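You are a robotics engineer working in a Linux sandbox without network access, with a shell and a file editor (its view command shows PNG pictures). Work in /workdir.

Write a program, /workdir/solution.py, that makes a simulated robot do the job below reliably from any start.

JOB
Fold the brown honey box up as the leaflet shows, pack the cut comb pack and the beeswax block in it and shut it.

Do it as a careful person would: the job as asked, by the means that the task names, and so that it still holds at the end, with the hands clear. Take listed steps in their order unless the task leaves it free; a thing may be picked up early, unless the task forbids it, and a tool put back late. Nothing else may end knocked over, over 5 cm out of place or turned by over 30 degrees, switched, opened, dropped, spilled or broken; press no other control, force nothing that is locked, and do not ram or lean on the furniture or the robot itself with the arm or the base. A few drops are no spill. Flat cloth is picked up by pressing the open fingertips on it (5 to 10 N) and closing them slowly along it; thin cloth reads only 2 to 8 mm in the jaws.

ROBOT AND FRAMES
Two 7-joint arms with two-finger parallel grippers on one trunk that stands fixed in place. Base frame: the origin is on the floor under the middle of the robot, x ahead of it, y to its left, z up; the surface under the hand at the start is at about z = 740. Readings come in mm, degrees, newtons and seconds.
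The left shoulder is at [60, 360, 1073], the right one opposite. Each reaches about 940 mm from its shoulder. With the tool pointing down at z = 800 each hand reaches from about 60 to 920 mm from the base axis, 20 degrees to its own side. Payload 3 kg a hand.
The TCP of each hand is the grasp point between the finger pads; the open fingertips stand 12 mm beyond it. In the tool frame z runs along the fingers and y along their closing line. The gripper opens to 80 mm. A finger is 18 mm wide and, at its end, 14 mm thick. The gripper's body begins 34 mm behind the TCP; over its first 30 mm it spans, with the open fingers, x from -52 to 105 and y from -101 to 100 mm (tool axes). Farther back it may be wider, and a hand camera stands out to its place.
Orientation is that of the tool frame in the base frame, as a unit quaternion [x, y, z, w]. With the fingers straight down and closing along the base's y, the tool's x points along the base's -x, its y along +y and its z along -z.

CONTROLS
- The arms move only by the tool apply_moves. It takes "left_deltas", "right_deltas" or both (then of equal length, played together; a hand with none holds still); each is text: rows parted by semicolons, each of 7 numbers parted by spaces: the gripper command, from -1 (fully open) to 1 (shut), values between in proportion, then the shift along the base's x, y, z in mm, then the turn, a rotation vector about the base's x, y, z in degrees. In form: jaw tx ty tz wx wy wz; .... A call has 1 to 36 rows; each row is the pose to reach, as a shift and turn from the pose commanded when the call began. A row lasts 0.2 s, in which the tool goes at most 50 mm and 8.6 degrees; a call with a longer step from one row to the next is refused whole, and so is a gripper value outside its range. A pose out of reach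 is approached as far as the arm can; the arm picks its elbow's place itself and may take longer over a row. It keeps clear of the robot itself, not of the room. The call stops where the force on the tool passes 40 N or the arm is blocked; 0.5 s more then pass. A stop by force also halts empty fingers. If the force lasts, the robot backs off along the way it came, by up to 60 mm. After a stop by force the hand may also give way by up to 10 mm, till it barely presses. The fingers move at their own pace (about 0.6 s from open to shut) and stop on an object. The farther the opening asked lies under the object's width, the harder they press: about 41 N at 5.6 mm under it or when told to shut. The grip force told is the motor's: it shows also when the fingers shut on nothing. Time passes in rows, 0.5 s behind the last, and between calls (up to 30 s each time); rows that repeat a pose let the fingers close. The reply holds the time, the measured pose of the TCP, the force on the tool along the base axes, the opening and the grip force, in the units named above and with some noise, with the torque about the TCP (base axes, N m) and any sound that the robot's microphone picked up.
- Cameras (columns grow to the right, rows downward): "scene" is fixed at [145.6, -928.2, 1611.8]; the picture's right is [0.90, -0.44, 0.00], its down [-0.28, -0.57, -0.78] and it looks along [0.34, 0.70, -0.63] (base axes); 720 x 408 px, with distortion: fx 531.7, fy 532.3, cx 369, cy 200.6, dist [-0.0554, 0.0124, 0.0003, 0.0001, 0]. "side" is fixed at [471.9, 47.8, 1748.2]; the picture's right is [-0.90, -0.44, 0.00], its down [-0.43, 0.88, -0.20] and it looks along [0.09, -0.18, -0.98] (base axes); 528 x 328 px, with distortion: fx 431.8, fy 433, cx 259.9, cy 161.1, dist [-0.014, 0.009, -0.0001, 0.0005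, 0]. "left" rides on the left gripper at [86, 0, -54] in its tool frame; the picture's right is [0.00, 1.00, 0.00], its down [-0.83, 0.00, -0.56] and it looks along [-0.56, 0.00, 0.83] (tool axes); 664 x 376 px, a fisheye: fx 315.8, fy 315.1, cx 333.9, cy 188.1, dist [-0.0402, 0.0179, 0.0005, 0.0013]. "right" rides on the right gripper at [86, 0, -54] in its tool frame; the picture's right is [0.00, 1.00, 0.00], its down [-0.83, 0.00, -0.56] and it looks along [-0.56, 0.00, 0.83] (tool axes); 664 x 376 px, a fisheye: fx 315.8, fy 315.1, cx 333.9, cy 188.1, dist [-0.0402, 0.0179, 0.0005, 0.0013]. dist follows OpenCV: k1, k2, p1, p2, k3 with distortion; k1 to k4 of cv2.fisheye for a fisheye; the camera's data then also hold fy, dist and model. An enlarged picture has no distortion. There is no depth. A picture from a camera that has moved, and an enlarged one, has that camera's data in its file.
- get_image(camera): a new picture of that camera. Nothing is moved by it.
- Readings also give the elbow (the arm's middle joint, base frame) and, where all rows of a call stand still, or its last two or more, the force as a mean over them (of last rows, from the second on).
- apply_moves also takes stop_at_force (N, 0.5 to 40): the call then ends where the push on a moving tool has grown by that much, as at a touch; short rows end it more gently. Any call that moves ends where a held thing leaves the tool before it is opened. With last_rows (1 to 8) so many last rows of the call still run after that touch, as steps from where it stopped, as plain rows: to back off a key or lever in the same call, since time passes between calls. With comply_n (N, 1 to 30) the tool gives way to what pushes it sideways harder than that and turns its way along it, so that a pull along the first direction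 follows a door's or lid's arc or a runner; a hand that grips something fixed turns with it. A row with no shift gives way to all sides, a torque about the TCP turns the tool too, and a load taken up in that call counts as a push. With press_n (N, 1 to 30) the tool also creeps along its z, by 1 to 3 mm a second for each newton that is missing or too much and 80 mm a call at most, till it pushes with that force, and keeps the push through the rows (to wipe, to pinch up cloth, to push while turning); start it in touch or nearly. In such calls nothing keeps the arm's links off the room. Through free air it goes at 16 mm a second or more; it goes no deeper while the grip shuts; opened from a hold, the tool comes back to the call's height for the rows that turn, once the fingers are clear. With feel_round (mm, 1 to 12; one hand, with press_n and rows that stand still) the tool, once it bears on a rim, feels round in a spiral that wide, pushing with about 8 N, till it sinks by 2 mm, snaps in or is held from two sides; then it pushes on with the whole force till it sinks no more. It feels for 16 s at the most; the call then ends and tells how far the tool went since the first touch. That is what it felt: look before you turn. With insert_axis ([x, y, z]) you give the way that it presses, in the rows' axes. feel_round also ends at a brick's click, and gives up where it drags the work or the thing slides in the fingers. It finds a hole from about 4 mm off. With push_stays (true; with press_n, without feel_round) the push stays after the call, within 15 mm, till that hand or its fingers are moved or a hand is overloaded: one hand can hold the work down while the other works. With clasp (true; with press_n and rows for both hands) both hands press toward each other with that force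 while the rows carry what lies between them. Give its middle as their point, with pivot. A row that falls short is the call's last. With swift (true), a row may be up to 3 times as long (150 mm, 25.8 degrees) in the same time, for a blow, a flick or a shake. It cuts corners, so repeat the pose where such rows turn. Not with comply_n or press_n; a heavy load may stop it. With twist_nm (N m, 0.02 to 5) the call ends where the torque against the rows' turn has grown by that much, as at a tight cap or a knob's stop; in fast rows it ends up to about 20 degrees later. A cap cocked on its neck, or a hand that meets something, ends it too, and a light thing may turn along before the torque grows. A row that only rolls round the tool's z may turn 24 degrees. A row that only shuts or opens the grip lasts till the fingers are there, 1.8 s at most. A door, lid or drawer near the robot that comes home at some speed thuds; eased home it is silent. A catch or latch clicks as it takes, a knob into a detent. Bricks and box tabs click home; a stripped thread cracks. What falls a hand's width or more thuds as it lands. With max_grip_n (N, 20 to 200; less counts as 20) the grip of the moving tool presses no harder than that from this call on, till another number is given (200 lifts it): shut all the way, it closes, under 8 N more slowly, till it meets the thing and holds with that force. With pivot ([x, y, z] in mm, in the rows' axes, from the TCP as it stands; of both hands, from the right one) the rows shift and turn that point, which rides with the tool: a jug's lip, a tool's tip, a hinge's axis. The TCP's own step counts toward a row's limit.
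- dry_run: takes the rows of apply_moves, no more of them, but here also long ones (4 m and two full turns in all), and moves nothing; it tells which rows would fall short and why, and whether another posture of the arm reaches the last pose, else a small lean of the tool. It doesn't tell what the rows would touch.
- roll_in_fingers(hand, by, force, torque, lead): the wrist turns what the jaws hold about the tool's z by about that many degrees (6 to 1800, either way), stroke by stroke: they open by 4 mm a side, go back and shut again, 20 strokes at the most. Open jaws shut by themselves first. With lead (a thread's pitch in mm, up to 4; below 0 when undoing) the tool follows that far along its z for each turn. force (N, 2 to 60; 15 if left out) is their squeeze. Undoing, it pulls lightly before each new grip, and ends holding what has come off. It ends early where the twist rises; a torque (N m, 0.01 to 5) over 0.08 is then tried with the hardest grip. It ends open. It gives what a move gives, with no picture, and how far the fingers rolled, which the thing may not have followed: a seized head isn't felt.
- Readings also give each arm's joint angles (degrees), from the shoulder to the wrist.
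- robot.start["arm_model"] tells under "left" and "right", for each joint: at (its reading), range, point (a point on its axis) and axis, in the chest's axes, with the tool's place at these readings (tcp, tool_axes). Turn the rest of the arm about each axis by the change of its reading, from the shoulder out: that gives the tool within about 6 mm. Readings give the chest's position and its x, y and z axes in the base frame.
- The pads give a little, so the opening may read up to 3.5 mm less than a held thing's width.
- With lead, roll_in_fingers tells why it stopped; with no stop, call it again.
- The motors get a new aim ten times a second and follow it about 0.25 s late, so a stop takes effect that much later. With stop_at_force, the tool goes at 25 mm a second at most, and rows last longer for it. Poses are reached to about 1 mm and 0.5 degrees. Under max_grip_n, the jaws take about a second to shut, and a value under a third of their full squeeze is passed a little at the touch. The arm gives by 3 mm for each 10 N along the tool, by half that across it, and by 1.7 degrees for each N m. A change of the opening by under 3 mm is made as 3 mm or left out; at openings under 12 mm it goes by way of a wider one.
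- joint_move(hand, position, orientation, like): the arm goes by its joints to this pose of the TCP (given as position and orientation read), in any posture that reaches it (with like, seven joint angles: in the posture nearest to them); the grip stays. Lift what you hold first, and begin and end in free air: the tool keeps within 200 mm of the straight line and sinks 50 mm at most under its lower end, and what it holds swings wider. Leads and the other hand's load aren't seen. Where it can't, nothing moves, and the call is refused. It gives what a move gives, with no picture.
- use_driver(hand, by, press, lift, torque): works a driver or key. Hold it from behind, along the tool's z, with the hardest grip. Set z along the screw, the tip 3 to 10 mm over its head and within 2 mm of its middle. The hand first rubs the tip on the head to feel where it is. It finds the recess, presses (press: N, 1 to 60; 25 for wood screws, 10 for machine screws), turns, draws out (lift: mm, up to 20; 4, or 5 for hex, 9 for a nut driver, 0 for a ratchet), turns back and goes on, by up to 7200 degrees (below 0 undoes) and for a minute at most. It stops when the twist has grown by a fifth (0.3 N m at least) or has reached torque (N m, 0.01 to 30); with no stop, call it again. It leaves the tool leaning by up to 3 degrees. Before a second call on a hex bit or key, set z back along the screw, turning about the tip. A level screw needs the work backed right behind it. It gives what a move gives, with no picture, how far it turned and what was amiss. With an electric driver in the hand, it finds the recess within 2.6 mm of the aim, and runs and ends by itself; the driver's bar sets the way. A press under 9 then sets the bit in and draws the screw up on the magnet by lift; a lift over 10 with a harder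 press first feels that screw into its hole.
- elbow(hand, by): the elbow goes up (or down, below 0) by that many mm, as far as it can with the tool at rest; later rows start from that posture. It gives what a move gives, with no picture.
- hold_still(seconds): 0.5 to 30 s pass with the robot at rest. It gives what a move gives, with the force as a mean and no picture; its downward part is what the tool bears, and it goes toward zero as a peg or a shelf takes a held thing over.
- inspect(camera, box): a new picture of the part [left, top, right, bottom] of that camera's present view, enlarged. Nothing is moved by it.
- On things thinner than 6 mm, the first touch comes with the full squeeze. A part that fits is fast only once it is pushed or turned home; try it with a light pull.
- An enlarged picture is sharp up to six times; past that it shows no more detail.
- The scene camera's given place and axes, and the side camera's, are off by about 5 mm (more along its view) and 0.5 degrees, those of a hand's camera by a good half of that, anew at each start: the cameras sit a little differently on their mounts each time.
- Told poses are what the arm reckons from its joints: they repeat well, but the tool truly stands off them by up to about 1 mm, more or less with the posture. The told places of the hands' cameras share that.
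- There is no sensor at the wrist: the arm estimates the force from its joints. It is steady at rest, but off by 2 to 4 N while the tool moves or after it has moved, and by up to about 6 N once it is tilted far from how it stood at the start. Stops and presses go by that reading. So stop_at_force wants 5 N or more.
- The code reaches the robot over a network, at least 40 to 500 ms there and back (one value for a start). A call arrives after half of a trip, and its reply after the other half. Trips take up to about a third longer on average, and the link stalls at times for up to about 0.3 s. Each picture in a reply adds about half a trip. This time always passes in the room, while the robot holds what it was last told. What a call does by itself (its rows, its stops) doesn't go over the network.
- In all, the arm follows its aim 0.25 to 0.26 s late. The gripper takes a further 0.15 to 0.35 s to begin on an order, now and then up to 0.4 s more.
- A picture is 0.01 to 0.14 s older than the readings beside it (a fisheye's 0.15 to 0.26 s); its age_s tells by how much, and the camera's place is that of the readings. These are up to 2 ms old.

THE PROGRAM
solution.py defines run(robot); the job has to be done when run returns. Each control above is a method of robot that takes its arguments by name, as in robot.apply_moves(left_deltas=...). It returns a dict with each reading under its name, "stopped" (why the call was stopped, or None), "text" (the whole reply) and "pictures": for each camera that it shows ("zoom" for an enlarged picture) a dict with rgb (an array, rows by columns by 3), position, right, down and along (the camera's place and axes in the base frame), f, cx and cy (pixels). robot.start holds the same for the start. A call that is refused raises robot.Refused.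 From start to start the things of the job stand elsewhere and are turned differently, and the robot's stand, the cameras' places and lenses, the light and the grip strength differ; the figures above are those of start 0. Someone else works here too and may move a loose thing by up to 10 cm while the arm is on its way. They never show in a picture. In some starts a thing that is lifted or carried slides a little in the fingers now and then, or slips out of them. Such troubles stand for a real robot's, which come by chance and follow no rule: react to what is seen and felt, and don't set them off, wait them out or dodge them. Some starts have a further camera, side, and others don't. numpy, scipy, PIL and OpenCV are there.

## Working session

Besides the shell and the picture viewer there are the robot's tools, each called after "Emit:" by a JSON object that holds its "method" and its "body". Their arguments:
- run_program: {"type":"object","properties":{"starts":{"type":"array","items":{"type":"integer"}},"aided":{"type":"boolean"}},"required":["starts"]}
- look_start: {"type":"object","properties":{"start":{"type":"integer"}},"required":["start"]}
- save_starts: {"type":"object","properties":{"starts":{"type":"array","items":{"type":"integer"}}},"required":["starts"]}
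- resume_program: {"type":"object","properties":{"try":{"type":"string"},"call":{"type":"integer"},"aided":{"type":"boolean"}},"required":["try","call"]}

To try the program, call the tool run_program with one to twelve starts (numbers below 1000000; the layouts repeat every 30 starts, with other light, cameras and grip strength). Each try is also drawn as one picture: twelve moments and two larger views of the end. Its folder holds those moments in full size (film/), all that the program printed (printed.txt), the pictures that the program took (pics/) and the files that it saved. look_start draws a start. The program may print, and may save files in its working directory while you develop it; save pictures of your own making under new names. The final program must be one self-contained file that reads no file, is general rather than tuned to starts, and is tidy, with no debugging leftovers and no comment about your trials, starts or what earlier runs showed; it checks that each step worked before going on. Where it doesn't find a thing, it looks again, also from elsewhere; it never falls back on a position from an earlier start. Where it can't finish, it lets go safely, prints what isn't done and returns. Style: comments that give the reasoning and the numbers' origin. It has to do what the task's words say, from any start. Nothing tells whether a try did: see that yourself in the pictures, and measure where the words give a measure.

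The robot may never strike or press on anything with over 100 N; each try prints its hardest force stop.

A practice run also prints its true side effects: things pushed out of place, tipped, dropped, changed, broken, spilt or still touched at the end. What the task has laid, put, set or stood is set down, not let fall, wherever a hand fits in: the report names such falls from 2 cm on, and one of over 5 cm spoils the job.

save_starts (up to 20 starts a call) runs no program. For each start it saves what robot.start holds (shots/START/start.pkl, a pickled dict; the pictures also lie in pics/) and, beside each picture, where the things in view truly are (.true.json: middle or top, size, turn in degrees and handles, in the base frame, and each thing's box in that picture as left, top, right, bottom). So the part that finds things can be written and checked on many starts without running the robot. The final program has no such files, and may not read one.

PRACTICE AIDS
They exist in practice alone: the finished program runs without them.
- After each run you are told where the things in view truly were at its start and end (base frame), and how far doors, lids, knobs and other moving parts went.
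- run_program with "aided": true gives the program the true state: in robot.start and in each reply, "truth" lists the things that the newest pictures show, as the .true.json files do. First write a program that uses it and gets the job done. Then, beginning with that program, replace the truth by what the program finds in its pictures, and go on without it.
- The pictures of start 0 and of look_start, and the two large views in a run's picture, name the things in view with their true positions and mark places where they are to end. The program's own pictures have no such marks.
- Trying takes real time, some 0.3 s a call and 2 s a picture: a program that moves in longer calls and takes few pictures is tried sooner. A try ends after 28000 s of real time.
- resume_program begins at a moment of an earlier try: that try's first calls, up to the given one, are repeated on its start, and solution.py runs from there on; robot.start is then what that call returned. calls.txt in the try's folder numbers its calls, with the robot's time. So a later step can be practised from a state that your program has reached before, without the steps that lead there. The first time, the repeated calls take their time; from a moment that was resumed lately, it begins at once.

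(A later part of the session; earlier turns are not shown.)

```bash
cd /workdir && cat src/a_core.py src/b_vision.py
```

```text
"""Folds the honey box from its flat blank, packs the comb pack and the wax block in it and shuts it.

Lengths are in mm, angles in degrees, forces in N. Most places are given in the box's own frame: the
origin lies on the table under the middle of the bottom, Y runs towards the lid, X along the back wall.
A waypoint is (TCP position, tool rotation, finger gap), with a gap of None to leave the fingers alone.
"""
import itertools
import re

import cv2
import numpy as np
from scipy.optimize import brentq
from scipy.spatial.transform import Rotation

HANDS = ("left", "right")
OUTWARD = {"left": 1, "right": -1}
UP = np.array([0.0, 0.0, 1.0])
TABLE = 740.0       # height of the table top
TIP = 12.3          # the fingertips stand this far beyond the TCP
FINGER = 14.0       # thickness of a fingertip along the closing line
CORNER = 9.0        # half the width of a fingertip
GIVE = 0.3          # the arm yields this many mm per N along the tool, so depth sets a pressing force


class Trouble(Exception):
    """A step cannot go on as planned."""


def cs(angle):
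    return np.array([np.cos(np.radians(angle)), np.sin(np.radians(angle))])


def wrap(angle, period=360):
    return (angle + period / 2) % period - period / 2


def turn(axis, angle):
    """Rotation matrix about a unit axis."""
    return cv2.Rodrigues(np.asarray(axis, float) * np.radians(angle))[0]


def steps(first, last, step):
    """Values from just after first up to last, at most one step apart."""
    return np.linspace(first, last, int(abs(last - first) / step) + 2)[1:]


def shifted(waypoint, by, gap=None):
    return waypoint[0] + by, waypoint[1], gap


class Frame:
    """A place on the table and a turn about the vertical."""

    def __init__(self, x, y, yaw):
        self.origin = np.array([x, y, TABLE], float)
        self.yaw = yaw
        self.axes = turn(UP, yaw)

    def vector(self, x, y, z=0.0):
        return self.axes @ [x, y, z]

    def point(self, x, y, z=0.0):
        return self.origin + self.vector(x, y, z)

    def local(self, point):
        return (point - self.origin) @ self.axes

    def tool(self, azimuth, lean=0.0):
        """Fingers down, the hand camera towards azimuth, the wrist leaning towards the camera's side."""
        return self.axes @ turn(UP, azimuth) @ turn([0, 1, 0], lean) @ np.diag([1.0, -1.0, -1.0])

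    def tip(self, x, y, z, azimuth, lean=0.0, gap=None, corner=0):
        """Waypoint with the fingertips' middle at x, y, z; corner +1 or -1 puts their camera-side or far edge there."""
        rotation = self.tool(azimuth, lean)
        return self.point(x, y, z) - rotation @ [corner * CORNER, 0, TIP], rotation, gap


WORLD = Frame(0, 0, 0)


def easy_azimuth(hand, place):
    """The camera azimuth in the middle of the wrist's range (about 160 degrees either way) at that place."""
    return np.degrees(np.arctan2(place[1] - 360 * OUTWARD[hand], place[0] - 60)) + 135 * OUTWARD[hand]


def swing_between(hand, start, goal):
    """Splits the turn between two waypoints into a yaw that avoids the wrist's stop and a remaining rotation vector."""
    first, last = (easy_azimuth(hand, position) + wrap(np.degrees(np.arctan2(rotation[1, 0], rotation[0, 0]))
                                                       - easy_azimuth(hand, position))
                   for position, rotation, _ in (start, goal))
    return last - first, Rotation.from_matrix(turn(UP, first - last) @ goal[1] @ start[1].T).as_rotvec()


class Arms:
    """Moves the hands along waypoints and keeps the newest readings."""

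    def __init__(self, robot):
        self.robot = robot
        self.readings = dict(robot.start)
        self.clicks = 0     # how many have been heard so far
        self.aim = {hand: (*self.pose(hand), self.gap(hand)) for hand in HANDS}

    def pose(self, hand):
        return (np.array(self.readings[hand + "_position"], float),
                Rotation.from_quat(self.readings[hand + "_orientation"]).as_matrix())

    def gap(self, hand):
        return self.readings[hand + "_finger_gap"]

    def grip(self, hand):
        return self.readings[hand + "_finger_force"]

    def push(self, hand):
        """How hard the hand bears down."""
        return self.readings[hand + "_force"][2]

    def call(self, control, **arguments):
        try:
            reply = getattr(self.robot, control)(**arguments)
        except self.robot.Refused as refusal:
            raise Trouble(f"{control} was refused: {refusal}") from refusal
        self.readings.update(reply)
        self.clicks += sum(line.count("click") for line in reply["text"].splitlines() if line.startswith("heard"))
        return reply

    def wait(self, seconds):
        self.call("hold_still", seconds=seconds)

    def move(self, hand, *path, **options):
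        self.move_both({hand: path}, **options)

    def move_both(self, paths, mm=40, deg=8, laden=False, **options):
        """Plays equally long paths together, at most mm and deg per row (0.2 s)."""
        rows = {hand: [self.aim[hand]] for hand in paths}
        per_call = 36
        for goals in zip(*paths.values()):
            legs = [(rows[hand], rows[hand][-1], goal, *swing_between(hand, rows[hand][-1], goal))
                    for hand, goal in zip(paths, goals)]
            angle = max(np.hypot(yaw, np.degrees(np.linalg.norm(tilt))) for *_, yaw, tilt in legs)
            length = max(np.linalg.norm(goal[0] - start[0]) for _, start, goal, *_ in legs)
            count = int(np.ceil(max(1.0, angle / deg, length / mm) - 1e-6))
            if angle > 120:     # keeps each call's rotation vectors under half a turn
                per_call = 20
            for made, start, goal, yaw, tilt in legs:
                made += [(start[0] + t * (goal[0] - start[0]), turn(UP, t * yaw) @ cv2.Rodrigues(t * tilt)[0] @ start[1],
                          start[2] if goal[2] is None else goal[2]) for t in np.arange(1, count + 1) / count]
        total = len(next(iter(rows.values())))
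        for first in range(1, total, per_call):
            self.send({hand: made[first:first + per_call] for hand, made in rows.items()}, laden, options)

    def send(self, rows, laden, options):
        deltas = {}
        for hand, made in rows.items():
            position, rotation, _ = self.aim[hand]
            deltas[hand + "_deltas"] = "; ".join(
                " ".join(f"{value:.3f}" for value in (
                    np.clip(1 - gap / 40, -1, 1), *(p - position),
                    *Rotation.from_matrix(r @ rotation.T).as_rotvec(degrees=True)))
                for p, r, gap in made)
        reply = self.call("apply_moves", **deltas, **options)
        self.aim.update({hand: made[-1] for hand, made in rows.items()})
        intended = dict(self.aim)
        short = [line for line in reply["text"].splitlines() if "out of reach" in line]
        for hand in HANDS:      # after a stop or a row that fell short, the robot counts from where the hand really is
            if reply["stopped"] or any(line.startswith(hand) for line in short):
                self.read_aim(hand)
        slip = re.search(r"row (\d+).*left the tool", reply["stopped"] or "")
        if slip and not laden:      # card that yields between the fingers is reported like a dropped load
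            for hand in set(HANDS) - set(rows):     # the stop also takes the pressure off the other hand
                self.move(hand, intended[hand], mm=1.3)
            self.move_both({hand: made[int(slip[1]) - 1:] for hand, made in rows.items()}, **options)
        elif reply["stopped"] or short:
            raise Trouble(reply["stopped"] or short[0])

    def read_aim(self, hand):
        """Infers what the robot aims at from where the hand is and how far its load has made it yield."""
        position, rotation = self.pose(hand)
        force, axis = np.array(self.readings[hand + "_force"]), rotation[:, 2]
        if np.linalg.norm(force) > 8:       # less may be the estimate's own error
            position = position - GIVE / 2 * (force + (force @ axis) * axis)
        self.aim[hand] = position, rotation, self.aim[hand][2]

    def settle(self, hand):
        """For a hand at rest in free air: drops any difference between our aim and the robot's."""
        (position, rotation), aim = self.pose(hand), self.aim[hand]
        if np.linalg.norm(position - aim[0]) > 1.8 or Rotation.from_matrix(rotation @ aim[1].T).magnitude() > np.radians(0.8):
            self.aim[hand] = position, rotation, aim[2]


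# ---------------------------------------------------------------------------------------------- the blank

CARD = 3.0                                  # thickness of the card; the creases turn about its middle plane
HALF_X, HALF_Y, WALL = 76.5, 61.5, 43.1     # the bottom's creases and the height of the walls
EAR_Y, ROLL_Y, LID_Y, FLAP_Y, WING_X = 58.3, -108.0, 104.6, 217.5, 72.0     # the other creases, blank lying flat
LID = FLAP_Y - LID_Y
MIDDLE = 48.0       # Y of the flat blank's middle
SWEEP = 215.0       # the flat blank's corners lie within this radius of its middle
SIDE_NAMES = {1: "right", -1: "left"}


def both_halves(*corners):
    return [(sign * x, y) for x, y in corners for sign in (1, -1)]


def panels():
    """name: (parent, a point of the crease, direction away from the crease, corners), traced from the flat blank."""
    found = {
        "bottom": (None, (0, 0), (0, 1), both_halves((HALF_X, -HALF_Y), (HALF_X, HALF_Y))),
        "front wall": ("bottom", (0, -HALF_Y), (0, -1), both_halves((78, -HALF_Y), (78, -104.6))),
        "wall top": ("front wall", (0, -104.6), (0, -1), both_halves((74, -104.6), (73.7, -111.3))),
        "inner wall": ("wall top", (0, -111.3), (0, -1), both_halves((73.7, -111.3), (70.8, -153))),
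        "back wall": ("bottom", (0, HALF_Y), (0, 1), both_halves((76.3, HALF_Y), (76.3, LID_Y))),
        "lid": ("back wall", (0, LID_Y), (0, 1), both_halves((72.5, LID_Y), (72.5, FLAP_Y))),
        "flap": ("lid", (0, FLAP_Y), (0, 1), both_halves((67, FLAP_Y), (55.5, 251.5)))}
    for sign, side in SIDE_NAMES.items():
        for name, (parent, (x, y), (u, v), corners) in {
            "side": ("bottom", (HALF_X, 0), (1, 0), [(HALF_X, -59), (119.7, -59), (119.7, 59), (HALF_X, 59)]),
            "front ear": (side + " side", (0, -EAR_Y), (0, -1),
                          [(79.7, -EAR_Y), (117.7, -EAR_Y), (117.7, -94.7), (107.5, -114.7), (79.7, -114.7)]),
            "back ear": (side + " side", (0, EAR_Y), (0, 1),
                         [(79.7, EAR_Y), (117.7, EAR_Y), (117.7, 88), (107.5, 108), (79.7, 108)]),
            "wing": ("lid", (WING_X, 0), (1, 0), [(WING_X, 109.5), (79, 111), (86, 115.5), (93, 123.5), (100.5, 135),
                                                  (107, 148), (107, 197), (WING_X, 210.5)]),
        }.items():
            found[f"{side} {name}"] = parent, (sign * x, y), (sign * u, v), [(sign * a, b) for a, b in corners]
    return found


def slab(corners, height):
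    return np.array([(x, y, z) for z in (0.0, height) for x, y in corners])


PANELS = panels()
SLABS = {name: slab(panel[3], CARD) for name, panel in PANELS.items()}
CREASES = [name for name in PANELS if name != "bottom"]
PLACE = ["x", "y", "yaw"]
GOODS = {"comb pack": (82.0, 56.0, 20.0), "wax block": (80.0, 48.0, 17.0)}     # length, width, height


def frame_of(state):
    return Frame(state["x"], state["y"], state["yaw"])


def box_pieces(state):
    """Corners of every panel in the base frame. A state holds the box's place and the angle of each crease."""
    frame = frame_of(state)
    placed = {"bottom": (frame.axes, frame.origin)}
    for name in CREASES:
        parent, (x, y), (u, v), _ = PANELS[name]
        axes, origin = placed[parent]
        pivot, folded = np.array([x, y, CARD / 2]), turn([v, -u, 0], state[name])
        placed[name] = axes @ folded, origin + axes @ (pivot - folded @ pivot)
    return [SLABS[name] @ axes.T + origin for name, (axes, origin) in placed.items()]


def block_pieces(name, floor):
    """The same for one of the goods, lying on a floor that high above the table."""
    length, width, height = GOODS[name]
    corners = slab(both_halves((length / 2, -width / 2), (length / 2, width / 2)), height) + floor * UP
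    return lambda state: [corners @ frame_of(state).axes.T + frame_of(state).origin]


# ---------------------------------------------------------------------------------------------- vision

class View:
    """A hand camera's picture. Shapes are compared with it by the shadow they would cast on the table from the lens."""

    def __init__(self, picture, mount):
        self.picture = picture
        self.set_mount(mount)
        rgb = cv2.GaussianBlur(picture["rgb"].astype(np.float32), (0, 0), 0.8) + 1
        # The green table serves as colour reference, which takes out the camera's cast and exposure.
        lit = rgb[rgb[..., 1] > 50]
        redness = lit[:, 0] / lit[:, 1]
        rgb /= np.median(lit[redness < np.percentile(redness, 10) + 0.06], axis=0)
        red, blue = np.log(rgb[..., 0] / rgb[..., 1]), np.log(rgb[..., 2] / rgb[..., 1])
        # Log colour ratios (red, blue) against the table: card (0.26, -0.11), wax and comb (0.3 to 0.4, -0.5),
        # the comb's label (0.16, -0.04) and 1.7 times as bright, the grey robot (0.13, 0.07).
        self.table = ((red < 0.08) & (np.abs(blue) < 0.12) & (rgb[..., 1] > 0.3)).astype(np.float32)
        self.card = ((red > 0.19) & (red < 0.42) & (blue > -0.28) & (blue < -0.03)).astype(np.float32)
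        self.yellow = ((red > 0.18) & (blue < -0.28)).astype(np.float32)
        self.label = ((red > 0.1) & (red < 0.21) & (np.abs(blue + 0.06) < 0.09) & (rgb[..., 1] > 1.2)).astype(np.float32)
        self.warmth = rgb[..., 0] - rgb[..., 1]     # zero on the table, in shadow too, so edges are not biased

    def set_mount(self, mount):
        """Corrects the told camera pose by a shift (mm) and a turn (degrees) in the camera's own axes."""
        told = np.column_stack([self.picture[axis] for axis in ("right", "down", "along")])
        self.position = self.picture["position"] + told @ mount[:3]
        self.axes = told @ cv2.Rodrigues(np.radians(mount[3:]))[0]

    def cast(self, points):
        rays = points - self.position
        return self.position[:2] + rays[..., :2] * (TABLE - self.position[2]) / np.minimum(rays[..., 2:], -1)

    def rays(self, xy, height=0.0):
        """Directions, in camera axes, to places at a height above the table."""
        return (np.concatenate([xy, np.full(xy.shape[:-1] + (1,), TABLE + height)], -1) - self.position) @ self.axes

    def sample(self, layer, xy, height=0.0):
        """Values of a picture layer at a 2-D array of places; zero outside the picture."""
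        x, y, z = np.moveaxis(self.rays(xy, height), -1, 0)
        radius = np.hypot(x, y) + 1e-9
        angle = np.arctan2(radius, z)
        scale = angle * np.polyval([*self.picture["dist"][::-1], 1], angle ** 2) / radius
        columns = self.picture["cx"] + self.picture["f"] * x * scale
        rows = self.picture["cy"] + self.picture["fy"] * y * scale
        return cv2.remap(layer, columns.astype(np.float32), rows.astype(np.float32), cv2.INTER_LINEAR)


class Grid:
    """A raster over a part of the table; its rows run along the base's y and its columns along x."""

    def __init__(self, low, high, cell):
        self.low, self.cell = np.asarray(low, float), cell
        self.xy = np.stack(np.meshgrid(*(np.arange(a, b, cell) for a, b in zip(low, high))), -1)

    def paint(self, shapes):
        mask = np.zeros(self.xy.shape[:2], np.uint8)
        for shape in shapes:
            corners = np.round((shape - self.low) / self.cell * 16).astype(np.int32)
            cv2.fillConvexPoly(mask, cv2.convexHull(corners), 1, shift=4)
        return mask


TABLE_GRID = Grid((150, -600), (950, 600), 4)


def best_match(layers, templates, period):
    """Slides and turns templates (convex shapes about the origin, one list per layer) over layers on TABLE_GRID.

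    Returns the best place and the mean value of the layers under the templates there."""
    cell = TABLE_GRID.cell
    reach = cell * np.ceil(max(np.linalg.norm(shape, axis=1).max() for shapes in templates for shape in shapes) / cell)
    window = Grid((-reach, -reach), (reach + 1, reach + 1), cell)
    best = {}, -np.inf
    for yaw in range(0, period, 5):
        masks = [window.paint([shape @ turn(UP, yaw)[:2, :2].T for shape in shapes]).astype(np.float32)
                 for shapes in templates]
        score = sum(cv2.filter2D(layer, -1, mask, borderType=cv2.BORDER_CONSTANT) for layer, mask in zip(layers, masks))
        score /= np.sum(masks)
        if score.max() > best[1]:
            x, y = TABLE_GRID.xy.reshape(-1, 2)[score.argmax()]
            best = {"x": x, "y": y, "yaw": wrap(yaw)}, score.max()
    return best


def climb(views, layers, grid, pieces, state, moves):
    """Makes the shape cover the most of the layers. Each move names values and the offsets to try on them."""
    maps = [view.sample(layer, grid.xy) for view, layer in zip(views, layers)]

    def cover(trial):
        corners = pieces(trial)
        return sum(values[grid.paint([view.cast(piece) for piece in corners]) > 0].sum()
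                   for view, values in zip(views, maps))

    for move in moves:
        changes = sorted(itertools.product(*move.values()), key=np.linalg.norm)     # a tie goes to the least change
        state = max(({**state, **{name: state[name] + by for name, by in zip(move, change)}} for change in changes), key=cover)
    return state


def find_blank(views):
    """Rough place of the flat blank anywhere on the table, or None."""
    evidence = np.clip(sum(view.sample(view.card - view.table, TABLE_GRID.xy) for view in views), -1, 1)
    place, score = best_match([evidence], [[corners[:, :2] for corners in SLABS.values()]], 360)
    return place if score > 0.6 else None


def find_block(name, views, floor=0.0):
    """Frame of one of the goods, its X along the long side, or None."""
    length, width, height = GOODS[name]

    def evidence(layer):
        return np.max([view.sample(getattr(view, layer), TABLE_GRID.xy, floor + height) for view in views], axis=0)

    def band(first, last):
        return np.array([(x, y) for x in (first, last) for y in (-width / 2 + 3, width / 2 - 3)])

    if name == "comb pack":     # orange ends, and a pale label across the middle 30 mm
        ends = np.maximum(evidence("yellow"), 0.6 * evidence("card"))       # glare on the film pales them to card colour
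        place, score = best_match([ends, evidence("label") - ends], [[band(-38, -19), band(19, 38)], [band(-11, 11)]], 180)
    else:
        place, score = best_match([evidence("yellow") - evidence("label")], [[band(3 - length / 2, length / 2 - 3)]], 180)
    if score < 0.7:
        return None
    grid = Grid((place["x"] - 90, place["y"] - 90), (place["x"] + 90, place["y"] + 90), 0.75)
    layers = [1.3 * np.maximum(view.yellow, view.label * (name == "comb pack")) - 0.3 - 0.7 * view.table for view in views]
    moves = [{key: step * np.arange(-3, 4)} for step in (2, 1, 0.4) for key in PLACE]
    return frame_of(climb(views, layers, grid, block_pieces(name, floor), place, moves))


def outline(view, pieces):
    """Points on the rim of the pieces' joint shadow, as weights of the pieces' corners, and the outward normals."""
    shadows = [view.cast(piece) for piece in pieces]
    firsts = np.cumsum([0] + [len(piece) for piece in pieces])
    weights, normals, hulls = [], [], []
    for shadow, first in zip(shadows, firsts):
        ring = cv2.convexHull(shadow.astype(np.float32), returnPoints=False)[:, 0]
        sides = shadow[np.roll(ring, -1)] - shadow[ring]
        lengths = np.linalg.norm(sides, axis=1)
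        outward = sides[:, ::-1] * [1, -1] / lengths[:, None]
        hulls.append((outward, (outward * shadow[ring]).sum(1)))
        for a, b, length, normal in zip(ring, np.roll(ring, -1), lengths, outward):
            for along in np.arange(2.5, length - 2, 4) / length:
                weight = np.zeros(firsts[-1])
                weight[[first + a, first + b]] = 1 - along, along
                weights.append(weight)
                normals.append(normal)
    weights, normals = np.array(weights), np.array(normals)
    points = view.cast(weights @ np.vstack(pieces))
    free = np.ones(len(points), bool)
    for margin in (0.2, 2.5, 5):    # also drops the rims of slits, which are too narrow to show the table
        for outward, limits in hulls:
            free &= ((points + margin * normals) @ outward.T > limits).any(1)
    return weights[free], normals[free]


def find_edges(view, pieces, reach):
    """Searches across the expected rim for steps from card to table.

    Returns the rim points that found one (weights, normals), the rays to the steps, and how many points were in plain view."""
    weights, normals = outline(view, pieces)
    points = view.cast(weights @ np.vstack(pieces))
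    pixel = np.linalg.norm(view.rays(points), axis=1) / view.picture["f"]      # mm on the table
    count = int(reach / np.median(pixel)) + 4
    offsets = np.arange(-count, count + 1) * pixel[:, None]
    lines = points[:, None] + offsets[..., None] * normals[:, None]
    across = normals[:, None, ::-1] * [1, -1]
    warmth = np.mean([view.sample(view.warmth, lines + side * across) for side in (-1.2, 0, 1.2)], axis=0)
    card, table = view.sample(view.card, lines) > 0.5, view.sample(view.table, lines) > 0.5
    drop = warmth[:, 2:-4] - warmth[:, 4:-2]
    is_step = (card[:, :-6] | card[:, 1:-5]) & table[:, 6:] & (drop > 0.05)
    is_step &= (drop >= np.roll(drop, 1, axis=1)) & (drop >= np.roll(drop, -1, axis=1))
    is_step[:, [0, -1]] = False
    found = np.flatnonzero(is_step.any(1))
    nearest = np.where(is_step, np.abs(offsets[:, 3:-3]), np.inf).argmin(1)[found]
    before, peak, after = (drop[found, nearest + i] for i in (-1, 0, 1))
    distance = offsets[found, nearest + 3] + pixel[found] * 0.5 * (after - before) / (2 * peak - before - after + 1e-6)
    plain = (card | table)[:, [count - 3, count + 3]].all(1).sum()
    return weights[found], normals[found], view.rays(points[found] + distance[:, None] * normals[found]), plain


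def fit_box(views, state, spread, mount=None):
    """Fits the values named in spread (their prior standard deviations) to the box's rim in the views.

    With a mount, the camera's six mount errors are fitted too. Returns the state, the mount and the share of
    the visible rim that agrees."""
    names = list(spread)
    prior = np.array([state[name] for name in names] + [0.0] * 6 * (mount is not None))
    sigma = np.array([*spread.values()] + [3, 3, 3, 0.3, 0.3, 0.3] * (mount is not None))     # as told of the mounts
    values = prior.copy()
    if mount is not None:
        values[-6:] = mount

    def pieces_for(trial):
        if mount is not None:
            for view in views:
                view.set_mount(trial[-6:])
        return box_pieces({**state, **dict(zip(names, trial))})

    def misses(trial):
        corners = np.vstack(pieces_for(trial))
        return np.concatenate([
            ((view.cast(weights @ corners) - view.cast(view.position + rays @ view.axes.T)) * normals).sum(1)
            for view, (weights, normals, rays, _) in zip(views, edges)])

    for reach in (14, 10, 7, 5, 3, 2.5):
        pieces = pieces_for(values)
        edges = [find_edges(view, pieces, reach) for view in views]
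        miss = misses(values)
        slopes = np.column_stack([(misses(values + 0.05 * unit) - miss) / 0.05 for unit in np.eye(len(values))])
        change = np.zeros(len(values))
        for scale in reach / np.array([2, 3, 4, 4]):    # robust least squares: far-off edges lose their weight
            weighted = slopes.T / (1 + ((miss + slopes @ change) / scale) ** 2) ** 2
            change = -np.linalg.solve(weighted @ slopes + np.diag(sigma ** -2.0),
                                      weighted @ miss + (values - prior) / sigma ** 2)
        values = values + change
    agreeing = np.sum(np.abs(misses(values)) < 1.5) / max(sum(edge[3] for edge in edges), 40)
    return {**state, **dict(zip(names, values))}, values[-6:] if mount is not None else None, agreeing
```

```bash
cd /workdir && cat src/c_job.py
```

```text
# ---------------------------------------------------------------------------------------------- seeing and checking

REST = {hand: WORLD.tip(420, 330 * OUTWARD[hand], 230, 90 * OUTWARD[hand]) for hand in HANDS}
AWAY = {hand: WORLD.tip(420, 450 * OUTWARD[hand], 230, 90 * OUTWARD[hand]) for hand in HANDS}
REST_JOINTS = [13, -26, -9, 159, -5, 46, -81]      # either arm at rest with its elbow straight above the shoulder
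LENS, GAZE = np.array([86.0, 0.0, -54.0]), np.array([-0.47, 0.0, 0.88])     # tool axes; GAZE passes clear of the fingers


def viewpoint(target, azimuth, distance, lean=0):
    rotation = WORLD.tool(azimuth, lean)
    return target - rotation @ (LENS + distance * GAZE), rotation, 80


class Bench:
    """The arms, their cameras and what is known about the box."""

    def __init__(self, robot):
        self.arms = Arms(robot)
        self.move, self.move_both, self.wait = self.arms.move, self.arms.move_both, self.arms.wait
        self.mounts = {hand: np.zeros(6) for hand in HANDS}
        self.state = dict.fromkeys(PLACE + CREASES, 0.0)
        self.holder = None              # the hand that pins the box
        self.near = self.far = None     # x of the table's near edge, and of the nearest thing standing behind
        self.work = None                # the frame in which the box is to lie while it is folded

    @property
    def box(self):
        return frame_of(self.state)

    def view(self, hand, *path):
        """Takes a picture at the end of a path; a repeated last row lets the camera come to rest."""
        if path:
            self.move(hand, *path, path[-1])
            self.arms.settle(hand)
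        return View(self.arms.call("get_image", camera=hand)["pictures"][hand], self.mounts[hand])

    def rest(self, *hands):
        """Takes hands from free air to their rest. Wide moves leave an elbow swung aside, where the other arm
        or a joint's end would later stop it, so the arm's posture is restored as well."""
        hands = [hand for hand in hands if np.linalg.norm(self.arms.aim[hand][0] - REST[hand][0]) > 5]
        if hands:
            self.move_both({hand: 2 * [REST[hand]] for hand in hands})
        if self.holder in hands:
            self.holder = None
        for hand in hands:
            self.arms.settle(hand)
            if np.abs(np.subtract(self.arms.readings[hand + "_joint angles"], REST_JOINTS)).max() > 20:
                position, rotation, _ = REST[hand]
                self.arms.call("joint_move", hand=hand, position=position.tolist(), like=REST_JOINTS,
                               orientation=Rotation.from_matrix(rotation).as_quat().tolist())
                self.arms.aim[hand] = position, rotation, self.arms.aim[hand][2]
                self.arms.settle(hand)

    def overview(self, x=500, y=300):
        """Both halves of the table from above."""
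        self.move_both({hand: 2 * [WORLD.tip(x, y * OUTWARD[hand], 300, 90 * OUTWARD[hand], -10, 80)] for hand in HANDS})
        return [self.view(hand) for hand in HANDS]

    def search(self, what, finder):
        """Looks over the whole table, from other places too, until finder(views) gives a result."""
        for x, y in ((500, 300), (420, 220), (600, 400)):
            views = self.overview(x, y)
            found = finder(views)
            if found is not None:
                return found, views
        raise Trouble(f"the {what} is not to be seen")

    def survey(self):
        """Finds the flat blank, calibrates both cameras on it and measures the free part of the table."""
        place, first_views = self.search("blank", find_blank)
        self.state.update(place)
        middle = self.box.point(0, MIDDLE)
        self.move_both({hand: [AWAY[hand]] for hand in HANDS})
        seen = []
        for hand, first in zip(HANDS, first_views):
            # Seen from three sides, a mount error shifts the blank three ways, which tells the two apart.
            views = [self.view(hand, viewpoint(middle, (90 + swing) * OUTWARD[hand], distance))
                     for swing, distance in ((-60, 340), (0, 280), (70, 340))] + [first]
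            self.state, self.mounts[hand], agreeing = fit_box(
                views, self.state, {"x": 15, "y": 15, "yaw": 5}, self.mounts[hand])
            self.move(hand, AWAY[hand])
            if agreeing < 0.7:
                raise Trouble("the pictures of the blank do not agree with each other")
            seen += views
        x, y = np.moveaxis(TABLE_GRID.xy, -1, 0)
        green = np.max([view.sample(view.table, TABLE_GRID.xy) for view in seen], axis=0) > 0.5
        solid = cv2.morphologyEx(green.astype(np.uint8), cv2.MORPH_OPEN, np.ones((11, 11)))     # drops the grass
        self.near = x[0, np.argmax(solid[np.abs(y[:, 0]) < 400].mean(0) > 0.4)]
        known = np.max([view.sample(view.card + view.yellow, TABLE_GRID.xy) for view in seen], axis=0) > 0.5
        foreign = cv2.morphologyEx((~green & ~known).astype(np.uint8), cv2.MORPH_OPEN, np.ones((11, 11))) > 0
        self.far = np.min(x[foreign & (x > self.near + 300) & (np.abs(y) < 330)], initial=900)
        # The hands need 165 mm of table before the box's middle and 205 mm of air behind it.
        self.work = Frame(min(max(470, self.near + 165), self.far - 205), -45, 0)

    def match(self, views, loose):
        """Updates the state from the views, trying every angle for the loose creases. False if they don't fit it."""
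        middle = self.box.point(0, MIDDLE)[:2]
        grid = Grid(middle - 360, middle + 360, 2)
        layers = [view.card - view.table for view in views]
        spread = {"x": 15, "y": 15, "yaw": 5,
                  **{name: 10 if name in loose else 4 if abs(self.state[name]) > 4 else 0.5 for name in CREASES}}
        slide = [{name: step * np.arange(-8, 9)} for step in (14, 4, 2) for name in PLACE if name != "yaw" or step < 9]
        best, most = None, 0.75
        for moves in ([], slide):   # the second round follows a box that has been moved
            state = climb(views, layers, grid, box_pieces, self.state, moves)
            for _ in range(2):      # the angles tell best once the place is right
                sweep = [{name: np.arange(-20 if "ear" in name else 0, 130, 4) - state[name]} for name in loose]
                if "lid" in loose:      # either of these creases can stand in for the other, so they are tried together
                    sweep = [{name: np.arange(0, 100, 6) - state[name] for name in ("back wall", "lid")}] + sweep
                state, _, agreeing = fit_box(views, climb(views, layers, grid, box_pieces, state, sweep), spread)
            if agreeing > most:
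                best, most = state, agreeing
            if most > 0.85:
                break
        self.state = best or self.state
        return best is not None

    def look(self, hand, viewpoints, *loose):
        """Measures the box from some viewpoints; failing that, from higher up."""
        if self.match([self.view(hand, waypoint) for waypoint in viewpoints], loose):
            return
        self.withdraw()
        self.search("box", lambda views: self.match(views, loose) or None)
        self.rest(*HANDS)

    def look_over(self, hand, y, *loose):
        """Measures the box from above. Two opposite views cancel what is left of the camera's mount error."""
        self.rest(*HANDS)
        self.look(hand, [viewpoint(self.box.point(0, y), self.box.yaw + azimuth * OUTWARD[hand], 300, -12)
                         for azimuth in (0, 180)], *loose)
        self.rest(hand)

    def withdraw(self):
        """Takes both hands to rest. The one that pins the box leaves last, so that the box cannot come along."""
        waiting = sorted(HANDS, key=lambda hand: hand == self.holder)
        for _ in range(6):
            hand = waiting.pop(0)
            try:
                self.draw_out(hand)
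            except Trouble:     # the other hand may be in the way
                waiting.append(hand)
            if not waiting:
                return
        raise Trouble("a hand is caught")

    def draw_out(self, hand):
        """Eases the fingers and backs the hand out along its own axis."""
        position, rotation = self.arms.pose(hand)
        gap = self.arms.gap(hand)
        if position[2] < TABLE + 170:
            here, axis = (position, rotation, None), rotation[:, 2]
            self.move(hand, shifted(here, -3 * axis), shifted(here, -4 * axis, min(80, gap + 25) if gap > 1 else 0),
                      *(shifted(here, -back * axis) for back in (5, 6, 15, 70)), mm=6, max_grip_n=200)
            self.move(hand, shifted(self.arms.aim[hand], 80 * UP))
        self.rest(hand)

    def repeat(self, goal, done, act, recheck, tries=3):
        """Acts until done() holds. An attempt that is cut short is followed by a retreat and by recheck()."""
        for _ in range(tries):
            if done():
                return
            try:
                act()
            except Trouble as trouble:
                print(f"{goal}: {trouble}")
                self.withdraw()
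                recheck()
        if not done():
            raise Trouble(f"no success with {goal}")

    def hold_down(self, hand, y):
        """The fingertips pin the card to the table with about 20 N. They land slowly, as the table is hard."""
        self.holder, azimuth = hand, 90 * OUTWARD[hand]
        self.move(hand, *(self.box.tip(0, y, z, azimuth, gap=80) for z in (70, 6)))
        self.move(hand, self.box.tip(0, y, CARD - 28 * GIVE, azimuth), mm=1.3)

    def lift_off(self, hand, height=70):
        self.move(hand, shifted(self.arms.aim[hand], height * UP))
        self.rest(hand)


# ---------------------------------------------------------------------------------------------- moving the goods

PARK_Y = -400       # the goods wait here, beyond the right hand's lowest moves and short of the table's end
GRIP_Z = 9.0        # fingertip height when gripping the goods: clear of the blank, 8 to 11 mm of pad on their sides


class Porter(Bench):
    """Finds, grips, carries and sets down the comb pack and the wax block."""

    def locate(self, name):
        return self.search(name, lambda views: find_block(name, views))[0]

    def grasp(self, hand, name, place):
        """Grips one of the goods last seen at place, following it if it is moved meanwhile."""
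        width, height = GOODS[name][1:]
        for _ in range(5):
            easy = easy_azimuth(hand, place.origin)
            place = Frame(*place.origin[:2], easy + wrap(place.yaw - easy, 180))
            above = np.linalg.norm(self.arms.pose(hand)[0][:2] - place.origin[:2]) < 30
            path = [place.tip(0, 0, z, 0, gap=80) for z in ([height + 12] if above else [130, height + 12])]
            found = find_block(name, [self.view(hand, *path)]) or find_block(name, [self.view(hand, place.tip(0, 0, 200, 0))])
            if found is None:
                break
            place, last = Frame(*found.origin[:2], place.yaw + wrap(found.yaw - place.yaw, 180)), place
            if np.linalg.norm(place.origin - last.origin) > 12 or abs(place.yaw - last.yaw) > 10:
                continue
            self.move(hand, place.tip(0, 0, height + 8, 0))
            self.move(hand, place.tip(0, 0, GRIP_Z, 0), mm=2, stop_at_force=10)
            self.move(hand, place.tip(0, 0, GRIP_Z, 0, gap=0), max_grip_n=20)
            if abs(self.arms.gap(hand) - width) < 4:
                return place
            self.move(hand, place.tip(0, 0, GRIP_Z, 0, gap=80), place.tip(0, 0, GRIP_Z, 0), place.tip(0, 0, 60, 0))
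        raise Trouble(f"no grip on the {name}")

    def carry(self, hand, name, *path, mm=30):
        """Moves with one of the goods in the hand. If the move is cut short, it is lowered before the hand lets go."""
        def held():
            return self.arms.gap(hand) > GOODS[name][1] - 6

        try:
            self.move(hand, *path, mm=mm, laden=True)
        except Trouble:
            if held():
                above = self.arms.pose(hand)[0][2] - TIP - TABLE - GRIP_Z
                self.move(hand, shifted(self.arms.aim[hand], -above * UP), mm=2, stop_at_force=6)
            raise
        if not held():
            raise Trouble(f"the {name} has slipped out")

    def bring(self, hand, name, place, to, yaw=None):
        """Carries one of the goods to a spot on the table, low enough for a slip to do no harm."""
        self.move_both({each: [AWAY[each]] for each in HANDS if each != hand})
        place = self.grasp(hand, name, place)
        goal = Frame(*to, place.yaw if yaw is None else yaw)
        halfway = Frame(to[0], max(to[1], PARK_Y + 110), goal.yaw)    # enters the parking row square, past the neighbour
        self.carry(hand, name, *(frame.tip(0, 0, GRIP_Z + 12, 0) for frame in (place, halfway, goal)),
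                   goal.tip(0, 0, GRIP_Z + 5, 0))
        self.move(hand, goal.tip(0, 0, GRIP_Z, 0), mm=1.5)
        self.move(hand, goal.tip(0, 0, GRIP_Z, 0, gap=80), max_grip_n=200)
        return find_block(name, [self.view(hand, goal.tip(0, 0, 130, 0))])

    def handover_spot(self):
        """A free spot on the table that both hands reach well."""
        x, y = np.moveaxis(TABLE_GRID.xy, -1, 0)
        taken = TABLE_GRID.paint([piece[:, :2] for piece in box_pieces(self.state)])
        room = cv2.distanceTransform(1 - taken, cv2.DIST_L2, 5) * TABLE_GRID.cell
        room = np.min([room, x - self.near - 20, self.far - 70 - x, np.full(x.shape, 60)], axis=0)
        reach = np.hypot(x - 60, np.abs(y) + 360)
        return TABLE_GRID.xy.reshape(-1, 2)[np.argmax(room - np.abs(reach - 520) / 20)]

    def park(self, name, x):
        """Puts one of the goods on the right, from where the right hand can later pack it without passing the lid."""
        place = self.locate(name)
        within_reach = False

        def act():
            nonlocal place, within_reach
            if within_reach or place.origin[1] < 60:
                place = self.bring("right", name, place, (x, PARK_Y), -90) or self.locate(name)
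            else:
                place = self.bring("left", name, place, self.handover_spot()) or self.locate(name)
                within_reach = True

        def recheck():
            nonlocal place, within_reach
            place, within_reach = self.locate(name), False

        self.repeat(f"setting the {name} aside", lambda: np.linalg.norm(place.origin[:2] - [x, PARK_Y]) < 25,
                    act, recheck, tries=6)
        return place
```

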